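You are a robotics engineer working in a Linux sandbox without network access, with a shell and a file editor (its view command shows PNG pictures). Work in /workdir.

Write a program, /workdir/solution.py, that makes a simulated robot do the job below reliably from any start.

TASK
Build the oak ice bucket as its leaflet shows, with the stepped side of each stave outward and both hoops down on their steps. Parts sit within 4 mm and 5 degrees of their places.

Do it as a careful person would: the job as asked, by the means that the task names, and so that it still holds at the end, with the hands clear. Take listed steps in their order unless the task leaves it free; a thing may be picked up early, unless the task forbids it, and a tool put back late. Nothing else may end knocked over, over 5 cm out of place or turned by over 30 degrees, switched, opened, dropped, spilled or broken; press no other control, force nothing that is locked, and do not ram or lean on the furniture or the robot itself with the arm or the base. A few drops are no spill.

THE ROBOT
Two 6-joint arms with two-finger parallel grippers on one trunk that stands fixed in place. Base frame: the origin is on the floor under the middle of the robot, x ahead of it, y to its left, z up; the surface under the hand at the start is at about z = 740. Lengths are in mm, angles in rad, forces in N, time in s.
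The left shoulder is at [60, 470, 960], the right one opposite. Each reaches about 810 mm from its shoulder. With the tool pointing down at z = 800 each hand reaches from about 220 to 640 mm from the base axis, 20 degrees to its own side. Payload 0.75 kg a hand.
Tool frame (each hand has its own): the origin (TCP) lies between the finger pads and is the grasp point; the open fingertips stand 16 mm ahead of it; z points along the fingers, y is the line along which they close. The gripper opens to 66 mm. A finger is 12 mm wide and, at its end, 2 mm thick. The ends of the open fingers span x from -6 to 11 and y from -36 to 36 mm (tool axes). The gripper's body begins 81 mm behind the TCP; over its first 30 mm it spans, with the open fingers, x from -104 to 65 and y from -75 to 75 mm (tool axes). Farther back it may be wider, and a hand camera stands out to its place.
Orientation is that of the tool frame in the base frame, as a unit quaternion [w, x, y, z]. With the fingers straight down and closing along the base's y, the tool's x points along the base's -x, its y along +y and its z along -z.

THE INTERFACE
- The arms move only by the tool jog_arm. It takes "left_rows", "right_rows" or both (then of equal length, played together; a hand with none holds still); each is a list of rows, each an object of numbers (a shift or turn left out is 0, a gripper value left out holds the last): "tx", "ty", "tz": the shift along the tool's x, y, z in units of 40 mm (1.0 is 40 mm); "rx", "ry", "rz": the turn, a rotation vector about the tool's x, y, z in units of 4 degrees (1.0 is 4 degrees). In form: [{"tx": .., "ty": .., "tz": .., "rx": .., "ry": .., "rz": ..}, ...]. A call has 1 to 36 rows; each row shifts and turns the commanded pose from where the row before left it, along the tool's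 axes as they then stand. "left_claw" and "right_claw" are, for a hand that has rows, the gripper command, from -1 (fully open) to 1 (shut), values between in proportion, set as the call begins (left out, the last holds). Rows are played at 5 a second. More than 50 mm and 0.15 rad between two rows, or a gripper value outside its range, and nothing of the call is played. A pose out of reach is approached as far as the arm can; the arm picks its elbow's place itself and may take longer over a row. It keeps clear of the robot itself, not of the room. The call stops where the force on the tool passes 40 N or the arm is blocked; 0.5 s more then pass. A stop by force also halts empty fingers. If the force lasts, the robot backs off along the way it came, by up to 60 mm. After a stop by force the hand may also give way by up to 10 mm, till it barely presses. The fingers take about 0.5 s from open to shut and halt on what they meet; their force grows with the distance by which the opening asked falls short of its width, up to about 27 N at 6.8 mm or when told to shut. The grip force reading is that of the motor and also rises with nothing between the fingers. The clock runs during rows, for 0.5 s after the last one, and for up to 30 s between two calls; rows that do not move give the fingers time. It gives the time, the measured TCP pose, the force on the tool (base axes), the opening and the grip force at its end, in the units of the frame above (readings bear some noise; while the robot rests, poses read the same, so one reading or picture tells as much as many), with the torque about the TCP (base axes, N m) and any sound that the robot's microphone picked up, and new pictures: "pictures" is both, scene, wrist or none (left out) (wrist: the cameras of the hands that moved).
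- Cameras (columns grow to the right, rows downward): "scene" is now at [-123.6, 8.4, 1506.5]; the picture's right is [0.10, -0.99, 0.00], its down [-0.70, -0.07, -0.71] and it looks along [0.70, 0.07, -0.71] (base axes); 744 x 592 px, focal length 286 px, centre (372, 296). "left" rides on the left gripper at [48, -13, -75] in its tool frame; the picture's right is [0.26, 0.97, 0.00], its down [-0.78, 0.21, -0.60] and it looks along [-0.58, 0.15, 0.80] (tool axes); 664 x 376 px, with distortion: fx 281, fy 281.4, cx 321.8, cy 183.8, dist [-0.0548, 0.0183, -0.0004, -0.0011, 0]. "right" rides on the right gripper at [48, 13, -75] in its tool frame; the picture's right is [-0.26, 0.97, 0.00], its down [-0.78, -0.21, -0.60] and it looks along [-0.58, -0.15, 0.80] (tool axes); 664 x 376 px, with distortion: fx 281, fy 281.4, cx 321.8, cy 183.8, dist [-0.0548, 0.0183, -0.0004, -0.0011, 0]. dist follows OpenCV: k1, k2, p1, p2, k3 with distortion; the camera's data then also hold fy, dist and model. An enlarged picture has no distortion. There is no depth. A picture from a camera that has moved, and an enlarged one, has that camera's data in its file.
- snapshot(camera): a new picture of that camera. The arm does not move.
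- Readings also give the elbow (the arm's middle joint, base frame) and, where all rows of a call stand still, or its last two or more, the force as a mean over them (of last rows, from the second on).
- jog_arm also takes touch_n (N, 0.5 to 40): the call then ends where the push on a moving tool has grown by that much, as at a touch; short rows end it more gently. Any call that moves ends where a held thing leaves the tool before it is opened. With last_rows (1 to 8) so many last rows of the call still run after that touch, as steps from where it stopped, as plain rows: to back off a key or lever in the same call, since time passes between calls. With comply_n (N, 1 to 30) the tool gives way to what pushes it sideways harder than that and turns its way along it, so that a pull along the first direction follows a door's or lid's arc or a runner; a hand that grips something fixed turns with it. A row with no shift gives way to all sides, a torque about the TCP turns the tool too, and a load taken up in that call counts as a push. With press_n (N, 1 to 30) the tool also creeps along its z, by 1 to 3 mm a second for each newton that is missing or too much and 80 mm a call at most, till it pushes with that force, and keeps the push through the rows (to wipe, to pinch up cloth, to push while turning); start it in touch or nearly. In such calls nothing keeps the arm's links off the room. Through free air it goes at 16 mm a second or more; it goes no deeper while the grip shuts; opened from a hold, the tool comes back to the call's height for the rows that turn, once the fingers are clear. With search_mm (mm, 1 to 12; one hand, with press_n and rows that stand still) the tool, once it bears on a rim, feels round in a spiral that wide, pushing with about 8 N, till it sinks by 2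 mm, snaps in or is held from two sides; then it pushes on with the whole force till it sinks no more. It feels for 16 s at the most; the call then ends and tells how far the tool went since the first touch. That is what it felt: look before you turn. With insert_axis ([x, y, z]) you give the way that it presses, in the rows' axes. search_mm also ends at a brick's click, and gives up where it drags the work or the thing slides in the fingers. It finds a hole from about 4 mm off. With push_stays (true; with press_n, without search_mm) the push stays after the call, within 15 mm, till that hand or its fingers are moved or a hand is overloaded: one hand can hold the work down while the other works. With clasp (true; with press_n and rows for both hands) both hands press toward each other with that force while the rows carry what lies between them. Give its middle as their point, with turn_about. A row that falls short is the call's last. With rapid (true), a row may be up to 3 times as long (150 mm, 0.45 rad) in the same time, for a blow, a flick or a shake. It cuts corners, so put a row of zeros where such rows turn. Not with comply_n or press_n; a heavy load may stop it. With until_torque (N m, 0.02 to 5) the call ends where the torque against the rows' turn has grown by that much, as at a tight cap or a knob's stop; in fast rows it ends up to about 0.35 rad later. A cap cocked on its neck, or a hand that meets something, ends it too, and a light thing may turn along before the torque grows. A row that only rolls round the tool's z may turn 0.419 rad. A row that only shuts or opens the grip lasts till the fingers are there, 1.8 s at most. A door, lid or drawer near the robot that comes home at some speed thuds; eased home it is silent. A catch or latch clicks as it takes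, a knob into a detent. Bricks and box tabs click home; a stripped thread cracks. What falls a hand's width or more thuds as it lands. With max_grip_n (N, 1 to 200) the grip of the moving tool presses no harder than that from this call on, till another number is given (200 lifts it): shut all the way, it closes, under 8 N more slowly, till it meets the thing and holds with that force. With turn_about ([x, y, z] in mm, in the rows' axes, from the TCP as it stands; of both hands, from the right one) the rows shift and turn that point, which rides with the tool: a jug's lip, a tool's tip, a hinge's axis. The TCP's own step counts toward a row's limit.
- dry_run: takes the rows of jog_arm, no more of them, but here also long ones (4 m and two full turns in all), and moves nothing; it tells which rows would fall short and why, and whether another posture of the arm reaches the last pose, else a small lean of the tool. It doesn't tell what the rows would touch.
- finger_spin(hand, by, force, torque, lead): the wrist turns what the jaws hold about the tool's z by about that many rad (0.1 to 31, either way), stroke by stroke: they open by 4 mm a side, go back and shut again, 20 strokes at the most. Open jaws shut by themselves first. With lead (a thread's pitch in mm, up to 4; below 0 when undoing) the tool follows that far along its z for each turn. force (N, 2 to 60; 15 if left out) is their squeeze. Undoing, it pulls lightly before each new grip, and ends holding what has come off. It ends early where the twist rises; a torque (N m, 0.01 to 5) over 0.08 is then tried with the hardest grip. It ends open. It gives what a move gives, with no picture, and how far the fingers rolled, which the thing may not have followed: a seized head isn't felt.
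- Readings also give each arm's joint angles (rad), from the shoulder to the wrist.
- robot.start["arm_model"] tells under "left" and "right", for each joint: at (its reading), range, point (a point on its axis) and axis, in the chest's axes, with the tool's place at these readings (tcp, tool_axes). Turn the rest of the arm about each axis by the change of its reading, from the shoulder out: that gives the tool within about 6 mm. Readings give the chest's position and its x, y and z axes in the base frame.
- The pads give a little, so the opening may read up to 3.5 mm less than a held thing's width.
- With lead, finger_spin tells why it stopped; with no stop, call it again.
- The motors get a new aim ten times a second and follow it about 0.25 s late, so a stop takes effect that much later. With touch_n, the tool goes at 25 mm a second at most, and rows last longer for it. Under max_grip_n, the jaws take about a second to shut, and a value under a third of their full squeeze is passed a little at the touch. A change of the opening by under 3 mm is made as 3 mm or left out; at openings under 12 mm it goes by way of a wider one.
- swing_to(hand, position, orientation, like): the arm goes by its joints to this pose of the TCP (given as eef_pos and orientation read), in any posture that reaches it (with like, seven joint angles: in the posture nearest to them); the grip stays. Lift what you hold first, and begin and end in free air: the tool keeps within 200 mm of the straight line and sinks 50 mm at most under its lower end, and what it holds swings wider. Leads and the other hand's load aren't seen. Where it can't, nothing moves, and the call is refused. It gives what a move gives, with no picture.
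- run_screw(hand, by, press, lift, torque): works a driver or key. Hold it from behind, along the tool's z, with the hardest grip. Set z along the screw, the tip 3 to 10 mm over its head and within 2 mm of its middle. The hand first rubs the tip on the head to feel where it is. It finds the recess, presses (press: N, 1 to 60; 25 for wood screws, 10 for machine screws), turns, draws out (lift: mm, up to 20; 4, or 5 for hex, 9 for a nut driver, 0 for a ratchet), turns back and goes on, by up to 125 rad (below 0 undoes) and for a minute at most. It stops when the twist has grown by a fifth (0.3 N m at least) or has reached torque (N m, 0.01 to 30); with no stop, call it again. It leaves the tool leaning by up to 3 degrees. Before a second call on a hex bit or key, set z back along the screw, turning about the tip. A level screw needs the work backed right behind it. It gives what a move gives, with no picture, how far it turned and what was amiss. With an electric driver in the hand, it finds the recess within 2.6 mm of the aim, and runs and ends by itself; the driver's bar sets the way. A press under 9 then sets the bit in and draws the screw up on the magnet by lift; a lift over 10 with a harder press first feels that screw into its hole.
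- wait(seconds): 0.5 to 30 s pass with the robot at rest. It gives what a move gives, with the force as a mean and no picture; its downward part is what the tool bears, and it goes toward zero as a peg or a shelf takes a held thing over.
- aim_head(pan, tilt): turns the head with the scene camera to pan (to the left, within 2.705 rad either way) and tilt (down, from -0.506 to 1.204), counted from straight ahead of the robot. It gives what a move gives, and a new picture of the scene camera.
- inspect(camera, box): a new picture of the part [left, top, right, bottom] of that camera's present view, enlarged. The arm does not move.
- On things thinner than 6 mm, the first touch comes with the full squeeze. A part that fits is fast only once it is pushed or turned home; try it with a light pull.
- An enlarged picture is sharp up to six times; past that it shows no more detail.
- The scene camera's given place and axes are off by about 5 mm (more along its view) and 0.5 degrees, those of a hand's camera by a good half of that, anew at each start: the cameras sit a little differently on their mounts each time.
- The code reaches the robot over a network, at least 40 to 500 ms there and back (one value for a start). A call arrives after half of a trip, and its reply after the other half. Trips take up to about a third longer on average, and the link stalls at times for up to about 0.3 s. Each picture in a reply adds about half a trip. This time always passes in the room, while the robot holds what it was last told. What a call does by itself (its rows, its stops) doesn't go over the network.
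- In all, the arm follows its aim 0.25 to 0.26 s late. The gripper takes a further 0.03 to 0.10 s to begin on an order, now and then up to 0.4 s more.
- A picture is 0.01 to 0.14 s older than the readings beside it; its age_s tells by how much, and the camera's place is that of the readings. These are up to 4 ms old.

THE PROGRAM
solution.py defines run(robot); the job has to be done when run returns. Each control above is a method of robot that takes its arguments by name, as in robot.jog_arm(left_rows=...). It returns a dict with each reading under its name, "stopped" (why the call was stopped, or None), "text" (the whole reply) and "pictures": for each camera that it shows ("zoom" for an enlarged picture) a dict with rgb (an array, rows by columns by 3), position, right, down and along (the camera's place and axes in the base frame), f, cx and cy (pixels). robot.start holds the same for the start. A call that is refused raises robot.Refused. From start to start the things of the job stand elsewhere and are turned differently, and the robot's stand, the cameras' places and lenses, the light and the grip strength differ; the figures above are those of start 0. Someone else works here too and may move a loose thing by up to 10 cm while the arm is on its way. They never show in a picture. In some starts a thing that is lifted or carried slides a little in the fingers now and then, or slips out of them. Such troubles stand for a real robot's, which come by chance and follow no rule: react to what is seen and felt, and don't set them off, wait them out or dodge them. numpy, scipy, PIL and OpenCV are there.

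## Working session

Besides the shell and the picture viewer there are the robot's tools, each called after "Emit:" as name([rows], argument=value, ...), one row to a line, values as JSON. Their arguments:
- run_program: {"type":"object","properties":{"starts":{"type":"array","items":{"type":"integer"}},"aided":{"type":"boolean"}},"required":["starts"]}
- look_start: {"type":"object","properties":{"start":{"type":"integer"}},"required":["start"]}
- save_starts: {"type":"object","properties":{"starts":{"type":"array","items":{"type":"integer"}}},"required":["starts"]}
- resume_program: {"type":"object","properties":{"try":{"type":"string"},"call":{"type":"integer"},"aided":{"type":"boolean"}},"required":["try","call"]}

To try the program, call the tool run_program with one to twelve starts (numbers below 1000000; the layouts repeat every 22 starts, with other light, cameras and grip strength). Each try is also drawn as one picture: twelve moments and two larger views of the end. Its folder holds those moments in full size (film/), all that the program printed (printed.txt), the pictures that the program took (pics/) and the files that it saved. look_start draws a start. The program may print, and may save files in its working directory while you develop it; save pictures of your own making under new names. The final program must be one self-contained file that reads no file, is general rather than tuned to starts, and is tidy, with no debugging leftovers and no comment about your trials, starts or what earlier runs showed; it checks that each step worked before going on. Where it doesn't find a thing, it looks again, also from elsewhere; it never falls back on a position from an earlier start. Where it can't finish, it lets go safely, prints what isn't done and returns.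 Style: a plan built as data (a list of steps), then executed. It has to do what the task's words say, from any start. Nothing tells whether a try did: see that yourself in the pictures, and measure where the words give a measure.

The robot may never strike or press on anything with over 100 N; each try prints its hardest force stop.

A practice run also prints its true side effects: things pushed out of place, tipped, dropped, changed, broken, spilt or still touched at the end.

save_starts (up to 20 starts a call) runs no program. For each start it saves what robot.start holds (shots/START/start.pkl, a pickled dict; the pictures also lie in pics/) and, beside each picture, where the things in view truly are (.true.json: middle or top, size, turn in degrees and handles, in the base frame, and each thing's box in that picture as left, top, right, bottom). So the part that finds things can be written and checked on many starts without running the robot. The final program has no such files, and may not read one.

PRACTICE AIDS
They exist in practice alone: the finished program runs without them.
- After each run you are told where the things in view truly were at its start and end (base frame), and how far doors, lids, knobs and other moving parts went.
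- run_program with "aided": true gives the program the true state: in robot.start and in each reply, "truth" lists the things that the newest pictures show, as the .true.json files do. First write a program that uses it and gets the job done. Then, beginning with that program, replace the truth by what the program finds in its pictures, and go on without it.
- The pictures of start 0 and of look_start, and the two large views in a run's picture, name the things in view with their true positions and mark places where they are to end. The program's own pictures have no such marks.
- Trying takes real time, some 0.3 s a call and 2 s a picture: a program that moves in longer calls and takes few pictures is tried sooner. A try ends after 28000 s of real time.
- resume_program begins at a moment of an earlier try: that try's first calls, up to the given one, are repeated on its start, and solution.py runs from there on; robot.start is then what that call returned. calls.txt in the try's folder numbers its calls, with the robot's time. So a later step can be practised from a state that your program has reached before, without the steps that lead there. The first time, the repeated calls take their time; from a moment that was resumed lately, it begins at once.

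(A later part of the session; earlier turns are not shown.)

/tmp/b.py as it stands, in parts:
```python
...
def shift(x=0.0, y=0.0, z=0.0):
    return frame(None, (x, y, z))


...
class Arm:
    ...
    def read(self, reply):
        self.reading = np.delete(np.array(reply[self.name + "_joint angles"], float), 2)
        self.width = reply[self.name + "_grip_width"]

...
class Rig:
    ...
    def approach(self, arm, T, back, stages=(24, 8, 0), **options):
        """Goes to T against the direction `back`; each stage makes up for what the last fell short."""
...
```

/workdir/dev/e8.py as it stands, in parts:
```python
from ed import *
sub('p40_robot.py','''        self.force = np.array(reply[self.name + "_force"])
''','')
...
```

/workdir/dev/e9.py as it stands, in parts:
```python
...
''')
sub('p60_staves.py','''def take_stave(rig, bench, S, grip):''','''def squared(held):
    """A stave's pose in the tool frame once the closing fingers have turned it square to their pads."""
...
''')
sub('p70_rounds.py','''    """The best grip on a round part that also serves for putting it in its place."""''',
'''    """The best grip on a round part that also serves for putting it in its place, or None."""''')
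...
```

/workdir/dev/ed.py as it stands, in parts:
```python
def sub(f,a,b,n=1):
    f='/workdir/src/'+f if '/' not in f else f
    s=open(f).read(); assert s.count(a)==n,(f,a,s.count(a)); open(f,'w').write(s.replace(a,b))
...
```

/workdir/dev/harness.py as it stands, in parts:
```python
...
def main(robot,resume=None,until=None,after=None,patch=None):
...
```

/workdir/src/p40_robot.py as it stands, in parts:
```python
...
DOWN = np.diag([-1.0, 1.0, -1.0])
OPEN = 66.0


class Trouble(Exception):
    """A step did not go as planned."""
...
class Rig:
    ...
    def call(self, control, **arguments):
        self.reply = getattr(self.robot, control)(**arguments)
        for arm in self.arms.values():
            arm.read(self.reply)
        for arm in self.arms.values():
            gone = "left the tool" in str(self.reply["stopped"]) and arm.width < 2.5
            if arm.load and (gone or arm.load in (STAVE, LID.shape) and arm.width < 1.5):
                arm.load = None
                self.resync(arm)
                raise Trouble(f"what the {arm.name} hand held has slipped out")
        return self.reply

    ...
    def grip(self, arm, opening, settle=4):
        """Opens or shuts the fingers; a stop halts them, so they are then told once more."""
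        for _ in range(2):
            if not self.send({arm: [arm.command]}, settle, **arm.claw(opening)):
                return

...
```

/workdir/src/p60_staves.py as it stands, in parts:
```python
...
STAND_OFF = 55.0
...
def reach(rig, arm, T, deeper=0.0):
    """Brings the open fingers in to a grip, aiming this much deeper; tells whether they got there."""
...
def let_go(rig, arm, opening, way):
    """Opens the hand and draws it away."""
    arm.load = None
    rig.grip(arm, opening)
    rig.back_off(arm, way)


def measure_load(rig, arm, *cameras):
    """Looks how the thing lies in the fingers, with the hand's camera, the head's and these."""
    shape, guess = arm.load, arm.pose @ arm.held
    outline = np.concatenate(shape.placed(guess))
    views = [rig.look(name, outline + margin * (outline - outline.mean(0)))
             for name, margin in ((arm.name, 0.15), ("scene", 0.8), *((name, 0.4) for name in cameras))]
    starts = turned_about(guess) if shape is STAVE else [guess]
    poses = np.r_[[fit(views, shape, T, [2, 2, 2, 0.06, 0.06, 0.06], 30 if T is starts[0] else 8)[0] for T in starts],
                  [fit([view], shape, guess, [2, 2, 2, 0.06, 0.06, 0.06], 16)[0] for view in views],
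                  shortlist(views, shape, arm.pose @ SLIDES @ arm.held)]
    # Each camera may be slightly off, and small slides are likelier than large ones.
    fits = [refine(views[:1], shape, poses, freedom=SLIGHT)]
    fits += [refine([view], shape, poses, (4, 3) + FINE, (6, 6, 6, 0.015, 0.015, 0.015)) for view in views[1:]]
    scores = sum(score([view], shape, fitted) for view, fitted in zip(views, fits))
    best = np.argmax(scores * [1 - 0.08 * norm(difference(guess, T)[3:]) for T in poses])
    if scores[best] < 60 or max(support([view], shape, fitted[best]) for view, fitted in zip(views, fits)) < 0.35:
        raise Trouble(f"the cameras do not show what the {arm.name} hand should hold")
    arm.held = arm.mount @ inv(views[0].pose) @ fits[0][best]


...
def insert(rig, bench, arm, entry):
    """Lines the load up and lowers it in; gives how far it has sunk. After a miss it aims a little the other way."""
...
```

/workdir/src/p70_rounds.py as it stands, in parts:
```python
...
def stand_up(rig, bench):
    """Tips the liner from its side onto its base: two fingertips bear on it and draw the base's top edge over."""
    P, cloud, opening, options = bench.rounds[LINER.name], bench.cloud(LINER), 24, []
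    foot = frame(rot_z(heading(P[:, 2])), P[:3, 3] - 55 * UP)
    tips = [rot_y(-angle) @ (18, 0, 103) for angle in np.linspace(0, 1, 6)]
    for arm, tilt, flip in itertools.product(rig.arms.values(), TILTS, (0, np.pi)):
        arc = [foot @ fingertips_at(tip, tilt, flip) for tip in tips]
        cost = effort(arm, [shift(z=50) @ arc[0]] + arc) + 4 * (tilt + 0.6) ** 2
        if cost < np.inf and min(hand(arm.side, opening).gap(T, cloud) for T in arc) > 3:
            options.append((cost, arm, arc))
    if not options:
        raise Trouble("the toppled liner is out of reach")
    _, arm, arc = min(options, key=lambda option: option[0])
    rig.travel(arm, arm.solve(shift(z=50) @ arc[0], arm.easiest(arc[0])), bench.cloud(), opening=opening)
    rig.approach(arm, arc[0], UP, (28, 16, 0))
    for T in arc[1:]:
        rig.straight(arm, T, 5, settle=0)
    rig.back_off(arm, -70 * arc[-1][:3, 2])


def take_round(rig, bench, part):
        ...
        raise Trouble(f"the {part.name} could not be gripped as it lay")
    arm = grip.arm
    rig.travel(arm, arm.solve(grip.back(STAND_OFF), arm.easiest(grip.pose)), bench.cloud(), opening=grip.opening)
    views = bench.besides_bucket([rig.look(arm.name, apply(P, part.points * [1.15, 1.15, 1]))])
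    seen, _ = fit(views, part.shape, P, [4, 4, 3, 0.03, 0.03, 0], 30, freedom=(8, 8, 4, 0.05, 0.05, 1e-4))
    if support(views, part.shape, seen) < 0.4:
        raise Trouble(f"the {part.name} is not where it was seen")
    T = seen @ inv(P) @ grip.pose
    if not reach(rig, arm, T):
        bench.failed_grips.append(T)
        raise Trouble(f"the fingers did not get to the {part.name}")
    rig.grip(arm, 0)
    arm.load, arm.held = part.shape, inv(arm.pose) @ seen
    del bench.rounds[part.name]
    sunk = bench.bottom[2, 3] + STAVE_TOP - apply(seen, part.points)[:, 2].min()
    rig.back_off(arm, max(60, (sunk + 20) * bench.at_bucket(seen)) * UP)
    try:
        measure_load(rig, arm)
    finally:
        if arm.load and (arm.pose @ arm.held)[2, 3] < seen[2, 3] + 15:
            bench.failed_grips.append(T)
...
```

```bash
cd /workdir/runs; python - <<'EOF'
import glob,re,collections
W=collections.defaultdict(list)
for f in sorted(glob.glob('02[1-46]_start*/trace.txt')):
    L=open(f).read().split('\n')
    for i,l in enumerate(L):
        if '> take_round' in l:
            nxt=[]
            for m in L[i+1:i+14]:
                if 'ckpt' in m: break
                nxt.append(m)
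            sh=[float(m.split()[-1]) for m in nxt if ' shut ' in m]; ok=any('inhand' in m for m in nxt)
            if sh: W[l.split('take_round ')[1][:11],ok].append(sh[0])
for k,v in W.items(): print(k,len(v),sorted(v)[:8],max(v))
EOF
cd ../dev; cat > e10.py <<'EOF'
from ed import *
sub('p60_staves.py','''for view, fitted in zip(views, fits)) < 0.35:
        raise Trouble''','''for view, fitted in zip(views, fits)) < 0.35:
        if arm.width < 1:
            arm.load = None
        raise Trouble''')
sub('p70_rounds.py','(18, 0, 103)','(22, 0, 93)')
sub('p70_rounds.py','''    rig.approach(arm, arc[0], UP, (28, 16, 0))''','''    rig.approach(arm, arc[0], UP, (36, 26, 0))''')
sub('p70_rounds.py','shift(z=50) @ arc[0]','shift(z=60) @ arc[0]',2)
EOF
python e10.py; cat > ../solution.py <<'EOF'
import sys,os; sys.path.insert(0,'/workdir/dev')
import harness,liner_test
def run(robot):
    s=int(os.getcwd().split('start')[-1])
    harness.main(robot,resume=('026_start%d'%s,{34:128,39:126}[s]),patch=liner_test.patch,until=7)
EOF
ls ../runs/026_start34/ck | sort -n | tr '\n' ' '; grep -n "^12[0-9] " ../runs/026_start34/calls.txt | tail -3
```

```text
('black hoop', True) 66 [1.7, 1.8, 1.8, 1.8, 1.9, 2.0, 2.0, 2.0] 11.9
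('brass hoop', True) 57 [1.8, 1.8, 1.8, 1.8, 1.8, 1.8, 1.8, 1.8] 3.0
('steel liner', True) 88 [2.2, 2.3, 2.3, 2.4, 2.4, 2.4, 2.4, 2.5] 5.4
('lid', True) 36 [24.8, 24.8, 24.8, 24.8, 24.8, 24.8, 24.8, 24.8] 25.4
('lid', False) 2 [25.0, 25.4] 25.4
('black hoop', False) 4 [0.0, 2.4, 2.5, 2.8] 2.8
('steel liner', False) 8 [0.0, 0.0, 0.0, 0.0, 0.0, 0.0, 0.0, 3.5] 3.5
0.pkl 59.pkl 61.pkl 68.pkl 75.pkl 80.pkl 94.pkl 97.pkl 111.pkl 114.pkl 124.pkl 128.pkl 145.pkl 148.pkl 159.pkl 179.pkl 182.pkl 193.pkl 213.pkl 216.pkl 227.pkl 247.pkl 250.pkl 261.pkl 281.pkl 284.pkl 295.pkl 315.pkl 318.pkl 127:127 244.4 s jog_arm
128:128 246.0 s jog_arm
129:129 252.7 s jog_arm
```

Emit:
resume_program(try="026_start34", call=128, aided=true)

```text
start 34: the program ran to its end; ended at 346 s after 47 calls; force stops 0; side effects: bu liner is still touched; picture: runs/027_start34/film.png
truly, at the start (base frame, mm): bucket bottom middle [383.0, 40.0, 753.0], turned 118.0 degrees; oak stave middle [374.0, 220.0, 771.0], turned 70.0 degrees; oak stave middle [383.0, 296.0, 812.0], turned -90.0 degrees; oak stave middle [496.0, 379.0, 753.0], turned -175.0 degrees; oak stave middle [356.0, 454.0, 746.0], turned -151.0 degrees; oak stave middle [277.0, 351.0, 746.0], turned -95.0 degrees; oak stave middle [457.0, 296.0, 812.0], turned -90.0 degrees; oak stave middle [491.0, 290.0, 809.0], turned -163.0 degrees; oak stave middle [440.0, 261.0, 809.0], turned -78.0 degrees; oak stave middle [467.0, 359.0, 771.0], turned -87.0 degrees; oak stave middle [531.0, 225.0, 771.0], turned -95.0 degrees; oak stave middle [581.0, 149.0, 747.0], turned 120.0 degrees; oak stave middle [533.0, 188.0, 812.0], turned -89.0 degrees; black hoop middle [537.0, -190.0, 757.0], turned -90.0 degrees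; brass hoop middle [355.0, -346.0, 757.0], turned -78.0 degrees; steel liner middle [509.0, -351.0, 802.0], turned 4.0 degrees
truly, at the end (base frame, mm): bucket bottom middle [383.0, 40.0, 753.0], turned 118.0 degrees; oak stave middle [374.0, 220.0, 771.0], turned 70.0 degrees; oak stave middle [383.0, 296.0, 812.0], turned -90.0 degrees; oak stave middle [496.0, 379.0, 753.0], turned -175.0 degrees; oak stave middle [356.0, 454.0, 746.0], turned -151.0 degrees; oak stave middle [277.0, 351.0, 746.0], turned -95.0 degrees; oak stave middle [457.0, 296.0, 812.0], turned -90.0 degrees; oak stave middle [491.0, 290.0, 809.0], turned -163.0 degrees; oak stave middle [440.0, 261.0, 809.0], turned -78.0 degrees; oak stave middle [467.0, 359.0, 771.0], turned -87.0 degrees; oak stave middle [531.0, 225.0, 771.0], turned -95.0 degrees; oak stave middle [581.0, 149.0, 747.0], turned 120.0 degrees; oak stave middle [533.0, 188.0, 812.0], turned -89.0 degrees; black hoop middle [331.0, -684.0, 788.0], turned -49.0 degrees; brass hoop middle [331.0, -684.0, 797.0], turned -80.0 degrees; steel liner middle [514.0, -342.0, 864.0], turned 9.0 degrees
got filled 0 mounted 0 t 345 calls 175 cpu 32 rss 478
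```

```bash
cd /workdir/dev; grep -n "shut right 11.9\|shut left 11.9" ../runs/02*/trace.txt | head -3; cat > e11.py <<'EOF'
from ed import *
sub('p60_staves.py','''        if arm.width < 1:
            arm.load = None
''','')
sub('p40_robot.py','''OPEN = 66.0
''','''OPEN = 66.0
EMPTY = 0.8
''')
sub('p40_robot.py','''            if arm.load and (gone or arm.load in (STAVE, LID.shape) and arm.width < 1.5):''','''            if arm.load and (gone or arm.width < EMPTY):''')
sub('p70_rounds.py','''    if not reach(rig, arm, T):
        bench.failed_grips.append(T)
        raise Trouble(f"the fingers did not get to the {part.name}")
    rig.grip(arm, 0)
''','''    if reach(rig, arm, T):
        rig.grip(arm, 0)
    if not EMPTY < arm.width < part.width + 5:
        bench.failed_grips.append(T)
        let_go(rig, arm, grip.opening, -T[:3, 2] * STAND_OFF)
        raise Trouble(f"the fingers did not get hold of the {part.name}")
''')
EOF
python e11.py; grep -h " shut " ../runs/02[1-46]*/trace.txt | awk '{print $NF}' | sort -n | uniq -c | head -8; grep -h -B3 "out of reach, appro" ../runs/02[1-4]*/trace.txt | grep -c "meet the robot"; sed -n '/^def take_round/,/^def put_round/p' ../src/p70_rounds.py
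```

```text
../runs/024_start37/trace.txt:521:1016  1749     shut left 11.9
     83 0.0
      1 1.7
     12 1.8
      6 1.9
     11 2.0
      8 2.1
     10 2.2
     10 2.3
9
def take_round(rig, bench, part):
    """Goes to a round part, makes sure of it from close by, grips it and lifts it."""
    P = bench.rounds[part.name]
    bench.homes.setdefault(part, P)
    bench.vacated.append(apply(P, part.points))
    grip = round_grip(rig, bench, part)
    if grip is None:
        if part is LINER and abs(P[2, 2]) < 0.4:
            stand_up(rig, bench)
        raise Trouble(f"the {part.name} could not be gripped as it lay")
    arm = grip.arm
    rig.travel(arm, arm.solve(grip.back(STAND_OFF), arm.easiest(grip.pose)), bench.cloud(), opening=grip.opening)
    views = bench.besides_bucket([rig.look(arm.name, apply(P, part.points * [1.15, 1.15, 1]))])
    seen, _ = fit(views, part.shape, P, [4, 4, 3, 0.03, 0.03, 0], 30, freedom=(8, 8, 4, 0.05, 0.05, 1e-4))
    if support(views, part.shape, seen) < 0.4:
        raise Trouble(f"the {part.name} is not where it was seen")
    T = seen @ inv(P) @ grip.pose
    if reach(rig, arm, T):
        rig.grip(arm, 0)
    if not EMPTY < arm.width < part.width + 5:
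        bench.failed_grips.append(T)
        let_go(rig, arm, grip.opening, -T[:3, 2] * STAND_OFF)
        raise Trouble(f"the fingers did not get hold of the {part.name}")
    arm.load, arm.held = part.shape, inv(arm.pose) @ seen
    del bench.rounds[part.name]
    sunk = bench.bottom[2, 3] + STAVE_TOP - apply(seen, part.points)[:, 2].min()
    rig.back_off(arm, max(60, (sunk + 20) * bench.at_bucket(seen)) * UP)
    try:
        measure_load(rig, arm)
    finally:
        if arm.load and (arm.pose @ arm.held)[2, 3] < seen[2, 3] + 15:
            bench.failed_grips.append(T)
            let_go(rig, arm, grip.opening, 30 * UP)
    if not arm.load:
        raise Trouble(f"the {part.name} did not come up with the hand")


def put_round(rig, bench, arm, part):
```

Emit:
resume_program(try="026_start39", call=126, aided=true)

```text
start 39: the program ran to its end; ended at 377 s after 62 calls; force stops 0; side effects: bu hoop low on the floor; bu liner is still touched; picture: runs/028_start39/film.png
truly, at the start (base frame, mm): bucket bottom middle [463.0, 27.0, 753.0], turned 168.0 degrees; oak stave middle [550.0, 449.0, 747.0], turned -40.0 degrees; oak stave middle [455.0, 359.0, 771.0], turned -38.0 degrees; oak stave middle [395.0, 243.0, 812.0], turned -85.0 degrees; oak stave middle [405.0, 150.0, 767.0], turned 2.0 degrees; oak stave middle [365.0, 424.0, 747.0], turned 54.0 degrees; oak stave middle [465.0, 298.0, 812.0], turned -87.0 degrees; oak stave middle [469.0, 230.0, 776.0], turned 118.0 degrees; oak stave middle [347.0, 273.0, 750.0], turned 176.0 degrees; oak stave middle [527.0, 252.0, 809.0], turned -82.0 degrees; oak stave middle [453.0, 161.0, 761.0], turned -160.0 degrees; oak stave middle [547.0, 253.0, 812.0], turned -86.0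 degrees; oak stave middle [287.0, 240.0, 747.0], turned 165.0 degrees; black hoop middle [537.0, -190.0, 757.0], turned -90.0 degrees; brass hoop middle [338.0, -355.0, 757.0], turned -13.0 degrees; steel liner middle [545.0, -355.0, 802.0], turned -90.0 degrees
truly, at the end (base frame, mm): bucket bottom middle [463.0, 27.0, 753.0], turned 168.0 degrees; oak stave middle [550.0, 449.0, 747.0], turned -40.0 degrees; oak stave middle [455.0, 359.0, 771.0], turned -38.0 degrees; oak stave middle [395.0, 243.0, 812.0], turned -85.0 degrees; oak stave middle [405.0, 150.0, 767.0], turned 2.0 degrees; oak stave middle [365.0, 424.0, 747.0], turned 54.0 degrees; oak stave middle [465.0, 298.0, 812.0], turned -87.0 degrees; oak stave middle [469.0, 230.0, 776.0], turned 118.0 degrees; oak stave middle [347.0, 273.0, 750.0], turned 176.0 degrees; oak stave middle [527.0, 252.0, 809.0], turned -82.0 degrees; oak stave middle [453.0, 161.0, 761.0], turned -160.0 degrees; oak stave middle [547.0, 253.0, 812.0], turned -86.0 degrees; oak stave middle [287.0, 240.0, 747.0], turned 165.0 degrees; brass hoop middle [309.0, -689.0, 788.0], turned 70.0 degrees; steel liner middle [526.0, -306.0, 865.0], turned -97.0 degrees; bucket lid middle [375.0, -185.0, 769.0], turned -90.0 degrees
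got filled 0 mounted 0 t 377 calls 188 cpu 36 rss 477
```

```bash
cd /workdir/runs; sed -n 516,532p 024_start37/trace.txt | cut -c1-160; grep "meet the robot" 02[1-4]*/trace.txt | cut -c1-190; sed -n '/^def forward/,$p' ../src/p10_geometry.py | head -60
```

```text
1009  1710 > take_round black hoop
1009  1710 < round_grip Grip(0.0 left w3/29 z[ 5  2 -9]) cpu0.2
1012  1737     take_round 0.60 [382.5  71.1 839.3] yaw -1 tilt 29 ny 0.18
1015  1743     reach left [-0.1 -0.6 -0.8 -0.1 -0.  -0.1]
1015  1743     reach left [-0.1 -0.6 -0.8 -0.1 -0.  -0.1]
1016  1749     shut left 11.9
1019  1753   inhand  0.66/49[-0.4  4.3  0.5 -1.7 -0.6 -1. ] 0.89/536[-0.6  4.2  2.1 -1.5 -0.3 -1. ]
1019  1753   held left w2.6 G [ 66.8 -25.1  21.7] z [ -0.1   0.3 -10. ] y [ 9.6 -2.6 -0.2]
1019  1753 ckpt put_round
1019  1753 > put_round left black hoop
1026  1764     load_at 3 0.69 [  1.8  -0.7 146.8] n [-0.8 -0.6]   0.8] b0.48[-0.2 -0.  -0.5  0.4] b0.66[-0.3  0.   0.6  0.5] b0.61[-0.1 -0.2  0.6 -0. ]
1031  1768     load_at 3 0.68 [  0.6  -1.4 136.4] n [-1.3  1.1]  b0.47[ 0.1  0.  -0.8  0.4] b0.67[-0.4  0.   0.7  0.6] b0.62[-0.2 -0.1  0.5  0. ]
1036  1772     load_at 3 0.66 [  0.5  -0.3 119.1] n [-0.2  0.1]  b0.44[-0.   0.1 -0.8  0.4] b0.64[-0.4  0.1  0.7  0.6] b0.63[-0.1  0.1  0.4 -0. ]
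1036  1772 < line_up 2.85 cpu3.6
1038  1779 < lower_in 6.82 cpu0.0
1041  1779     load_at 3 0.64 [  0.3  -0.3 102.6] n [0.4 0.7]  b0.45[ 0.2  0.1 -0.5  0.4] b0.65[-0.6  0.   1.   0.6] b0.63[-0.   0.   0.4  0. ]
1045  1789 ckpt part_on_bucket
023_start26/trace.txt:  96   187 TEXT left hand out of reach, approached as far as the arm can: row 1 (row 1: the arm would meet the robot's body; short by 4.0 mm and 0.0 rad)
023_start26/trace.txt:  97   188 TEXT left hand out of reach, approached as far as the arm can: row 1 (row 1: the arm would meet the robot's body; short by 11.0 mm and 0.017 rad)
023_start26/trace.txt: 976  1555 TEXT right hand out of reach, approached as far as the arm can: row 27 (row 27: the arm would meet the robot's body; short by 10.0 mm and 0.105 rad)
023_start26/trace.txt: 979  1557 TEXT right hand out of reach, approached as far as the arm can: row 1 (row 1: the arm would meet the robot's body; short by 30.0 mm and 0.052 rad)
023_start26/trace.txt: 980  1558 TEXT right hand out of reach, approached as far as the arm can: row 1 (row 1: the arm would meet the robot's body; short by 14.0 mm and 0.017 rad)
023_start26/trace.txt: 981  1559 TEXT right hand out of reach, approached as far as the arm can: row 1 (row 1: the arm would meet the robot's body; short by 10.0 mm and 0.017 rad)
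024_start47/trace.txt: 640  1090 TEXT left hand out of reach, approached as far as the arm can: row 2 (row 2: the arm would meet the robot's body; short by 7.0 mm and 0.017 rad)
024_start47/trace.txt: 641  1091 TEXT left hand out of reach, approached as far as the arm can: row 1 (row 1: the arm would meet the robot's body; short by 12.0 mm and 0.017 rad)
024_start47/trace.txt: 642  1092 TEXT left hand out of reach, approached as far as the arm can: row 1 (row 1: the arm would meet the robot's body; short by 11.0 mm and 0.017 rad)
def forward(side, q):
    return chain(side, q)[0]


def postures(side, T):
    """All joint angles, elbow up, that put the tool at T."""
    d = T[:3, 3] - HAND * T[:3, 2] - shoulder(side)
    reach = norm(d)
    if not 120 < reach < UPPER_ARM + FOREARM - 0.2:
        return []
    waist = heading(d)
    lift = (np.pi / 2 - np.arctan2(d[2], np.hypot(d[0], d[1])) - ELBOW_BEND
            - np.arccos((UPPER_ARM ** 2 + reach ** 2 - FOREARM ** 2) / (2 * UPPER_ARM * reach)))
    elbow = np.arccos((reach ** 2 - UPPER_ARM ** 2 - FOREARM ** 2) / (2 * UPPER_ARM * FOREARM)) + ELBOW_BEND
    M = (rot_z(waist) @ rot_y(lift + elbow - np.pi / 2)).T @ (T[:3, [2, 1, 0]] * [1, 1, -1])
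    found = [np.array([-side * waist, lift, elbow,
                       -side * np.arctan2(flip * M[1, 0], -flip * M[2, 0]),
                       flip * np.arccos(min(1.0, max(-1.0, M[0, 0]))),
                       -side * np.arctan2(flip * M[0, 1], flip * M[0, 2])]) for flip in (1, -1)]
    return [q for q in found if (q > JOINT_LOW).all() and (q < JOINT_HIGH).all()]


def nearest_posture(side, T, like):
    return min(postures(side, T), key=lambda q: np.abs(q - like).sum(), default=None)


def gravity_torque(side, q):
    """Rough torque of the arm's own weight about each joint, in N m."""
    tool, points, axes = chain(side, q)
    links = [(0.8, (points[1] + points[2]) / 2, 2), (0.7, (points[2] + points[3]) / 2, 3),
             (0.8, apply(tool, [-12, 0, -120]), 6)]
    torque = np.zeros(6)
    for mass, centre, count in links:
        lever = centre - points[:count]
        torque[:count] += 9.81e-3 * mass * (lever[:, 0] * axes[:count, 1] - lever[:, 1] * axes[:count, 0])
    return torque
```

```bash
cd /workdir/dev; python - <<'EOF'
from ed import *
sub('p70_rounds.py','if not EMPTY < arm.width < part.width + 5:','if not EMPTY < arm.width < grip.opening - 10:')
EOF
cd ../runs; for a in "023_start26 96" "023_start26 976" "024_start47 640"; do set -- $a; n=$(grep -n "^ *$2 .*meet" $1/trace.txt | head -1 | cut -d: -f1); sed -n "$((n-4)),$((n+7))p" $1/trace.txt | grep -v "TEXT\|survey" | cut -c1-150; echo; done; grep -n "^HAND\|^UPPER\|^FOREARM" ../src/p10_geometry.py
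```

```text
  89   176     shut left 32.6
  93   180   inhand  0.68/181[ 1.2 -0.6  1.3  0.9  0.8  0.4] 0.31/17[ 1.7 -0.7  1.6  0.9  0.8  0.4]
  93   180   held left w32.6 G [  1.5  10.3 -15.6] z [-2.4 -9.5  2.1] y [-9.7  2.5  0.1]
  93   180 > put_down left (., ., . ..12)
 103   202     find_bucket 0.77 [485.9 -70.8 765.7] yaw 13 tilt 0 ny 0.00
 103   202 bottom [485.9 -70.8 765.7] yaw 13 tilt 0 ny 0.00
 103   202 < lane ([385.  -70.8], ()) cpu0.0
 103   202 < rim_grip (right, [416.4 -85.1 773.8] yaw -77 tilt 180 ny 0.00) cpu0.1
 109   213     reach right [ 0.3 -0.4 -0.9  0.1  0.   0.2]
 110   215     shut right 8.2

 972  1532 < choose_stave ([ 311.9 -139.4  765.1] yaw 131 tilt 113 ny -0.92, Grip(0.6 right w35/51 z[ 5  4 -8])) cpu0.9
 972  1532 > take_stave [ 311.9 -139.4  765.1] yaw 131 tilt 113 ny -0.92 Grip(0.6 right w35/51 z[ 5  4 -8])
 978  1556     close 0.76 473 [-0.7  0.2  1.4 -0.4 -0.1 -0.5]
 981  1559     reach right [ 13.4   9.9 -58.7  -0.3   2.3  -1.7]
 981  1559     reach right [ 13.4   9.9 -56.9  -0.3   2.3  -1.7]
 983  1563 PRINT stave 9: the fingers did not get hold of a stave 

 636  1077 < choose_stave ([336.9 325.5 753.1] yaw -38 tilt 93 ny -0.96, Grip(0.9 left w35/51 z[ 5  2 -8])) cpu0.9
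 636  1077 > take_stave [336.9 325.5 753.1] yaw -38 tilt 93 ny -0.96 Grip(0.9 left w35/51 z[ 5  2 -8])
 639  1088     close 0.74 293 [-0.   1.1  0.5 -1.7 -2.3  0.3]
 642  1092     reach left [ -1.8   3.5 -41.6   1.2  -0.2   1.1]
 642  1092     reach left [ -1.8   3.5 -39.8   1.2  -0.2   1.1]
 644  1096 PRINT stave 9: the fingers did not get hold of a stave 
 644  1096 ckpt recover
 644  1096 > recover 0

176:UPPER_ARM, ELBOW_BEND, FOREARM, HAND = np.hypot(60, 300), np.arctan2(60, 300), 300.0, 200.0
```

```bash
cd /workdir; ls; ls src dev; wc -l src/*; diff -r src src_025 | head -300
```

```text
dev
pics
runs
shots
solution.py
src
src_019
src_023
src_025
start0
dev:
__pycache__
arms.py
build.py
built_025.py
cal.pkl
cal.py
cal2.py
cal3.py
cal4.pkl
cal4.py
cp_a.pkl
dbg.py
det.py
e1.py
e10.py
e11.py
e2.py
e3.py
e4.py
e5.py
e6.py
e7.py
e8.py
e9.py
ed.py
edge0.py
ends.py
evaldet.py
exp.py
faults.py
geom.py
geom2.py
harness.py
kin.py
liner_test.py
lint.py
mont.py
plotramp.py
q.py
see.py
show.py
stiff.py
t2.py
t3.py
t_22.py
t_58.py
t_58b.py
t_bottom.py
t_count.py
t_cross.py
t_cup.py
t_dark.py
t_end.py
t_g.py
t_lay.py
t_lean.py
t_lean2.py
t_lean3.py
t_lean4.py
t_lean5.py
t_load.py
t_p2.py
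t_pick.py
t_put.py
t_r2.py
t_r3.py
t_rack.py
t_rake.py
t_rests.py
t_round.py
t_signs.py
t_slid.py
t_slid2.py
vis.py
wrapper_faults_024.py
x1.py

src:
__pycache__
p10_geometry.py
p20_vision.py
p30_parts.py
p35_staves.py
p40_robot.py
p45_calibration.py
p50_grips.py
p55_bench.py
p60_staves.py
p65_bottom.py
p70_rounds.py
p90_plan.py
      0 src/__pycache__
    236 src/p10_geometry.py
    348 src/p20_vision.py
    245 src/p30_parts.py
    180 src/p35_staves.py
    313 src/p40_robot.py
     72 src/p45_calibration.py
    284 src/p50_grips.py
    243 src/p55_bench.py
    424 src/p60_staves.py
    113 src/p65_bottom.py
    252 src/p70_rounds.py
     85 src/p90_plan.py
   2795 total
diff -r src/p40_robot.py src_025/p40_robot.py
6d5
< EMPTY = 0.8
163c162
<             if arm.load and (gone or arm.width < EMPTY):
---
>             if arm.load and (gone or arm.load in (STAVE, LID.shape) and arm.width < 1.5):
diff -r src/p50_grips.py src_025/p50_grips.py
65c65
<     ways = itertools.product((0, 0.22, -0.22, 0.45, -0.45, 0.6, -0.6), (0, 0.45, -0.45),
---
>     ways = itertools.product((0, 0.22, -0.22, 0.45, -0.45), (0, 0.45, -0.45),
69c69
<     cost = (((along + 4) / 35) ** 2 + np.interp(np.abs(roll), (0, 0.45, 0.6), (0, 1.1, 4)) + 7 * np.abs(yaw) + tilt ** 2
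---
>     cost = (((along + 4) / 35) ** 2 + 2.5 * np.abs(roll) + 7 * np.abs(yaw) + tilt ** 2
diff -r src/p60_staves.py src_025/p60_staves.py
153,158d152
< def squared(held):
<     """A stave's pose in the tool frame once the closing fingers have turned it square to their pads."""
<     across = held[:3, np.abs(held[1, :2]).argmax()]
<     return about(8 * UP, rot(np.cross(across, [0, np.sign(across[1]), 0]))) @ held
< 
< 
172c166
<             arm.load, arm.held = STAVE, squared(inv(arm.pose) @ S)
---
>             arm.load, arm.held = STAVE, inv(arm.pose) @ S
diff -r src/p70_rounds.py src_025/p70_rounds.py
20c20
<     """The best grip on a round part that also serves for putting it in its place, or None."""
---
>     """The best grip on a round part that also serves for putting it in its place."""
37c37
<     return None
---
>     raise Trouble(f"there is no room to grip the {part.name}")
55,67d54
< def tell_ends(rig, bench):
<     """From afar the fallen liner's ends look alike; a hand's camera tells its mouth from its base."""
<     P = bench.rounds[LINER.name]
<     middle, cloud = apply(P, 54 * UP), bench.cloud()
<     arm = min(rig.arms.values(), key=lambda arm: norm(shoulder(arm.side) - middle))
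<     end = P[:3, 2] * np.sign(P[:3, 2] @ (shoulder(arm.side) - middle))
<     rig.travel(arm, vantage(arm, middle, end + 0.9 * UP, 290, cloud), cloud, TABLE_Z + 40)
<     views = bench.besides_bucket([rig.look(arm.name, drum(middle, 95, TABLE_Z, middle[2] + 70))])
<     fits = [fit(views, LINER.shape, T, [4, 4, 3, 0.04, 0.04, 0.04], 30)
<             for T in (P, P @ frame(rot_x(np.pi), 108 * UP))]
<     bench.rounds[LINER.name] = max(fits, key=lambda found: found[1])[0]
< 
< 
87,88d73
<             if part is LINER:
<                 tell_ends(rig, bench)
93,112d77
< def stand_up(rig, bench):
<     """Tips the liner from its side onto its base: two fingertips bear on it and draw the base's top edge over."""
<     P, cloud, opening, options = bench.rounds[LINER.name], bench.cloud(LINER), 24, []
<     foot = frame(rot_z(heading(P[:, 2])), P[:3, 3] - 55 * UP)
<     tips = [rot_y(-angle) @ (22, 0, 93) for angle in np.linspace(0, 1, 6)]
<     for arm, tilt, flip in itertools.product(rig.arms.values(), TILTS, (0, np.pi)):
<         arc = [foot @ fingertips_at(tip, tilt, flip) for tip in tips]
<         cost = effort(arm, [shift(z=60) @ arc[0]] + arc) + 4 * (tilt + 0.6) ** 2
<         if cost < np.inf and min(hand(arm.side, opening).gap(T, cloud) for T in arc) > 3:
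<             options.append((cost, arm, arc))
<     if not options:
<         raise Trouble("the toppled liner is out of reach")
<     _, arm, arc = min(options, key=lambda option: option[0])
<     rig.travel(arm, arm.solve(shift(z=60) @ arc[0], arm.easiest(arc[0])), bench.cloud(), opening=opening)
<     rig.approach(arm, arc[0], UP, (36, 26, 0))
<     for T in arc[1:]:
<         rig.straight(arm, T, 5, settle=0)
<     rig.back_off(arm, -70 * arc[-1][:3, 2])
< 
< 
119,122d83
<     if grip is None:
<         if part is LINER and abs(P[2, 2]) < 0.4:
<             stand_up(rig, bench)
<         raise Trouble(f"the {part.name} could not be gripped as it lay")
130,132c91
<     if reach(rig, arm, T):
<         rig.grip(arm, 0)
<     if not EMPTY < arm.width < grip.opening - 10:
---
>     if not reach(rig, arm, T):
134,135c93,94
<         let_go(rig, arm, grip.opening, -T[:3, 2] * STAND_OFF)
<         raise Trouble(f"the fingers did not get hold of the {part.name}")
---
>         raise Trouble(f"the fingers did not get to the {part.name}")
>     rig.grip(arm, 0)wc: src/__pycache__: Is a directory
```

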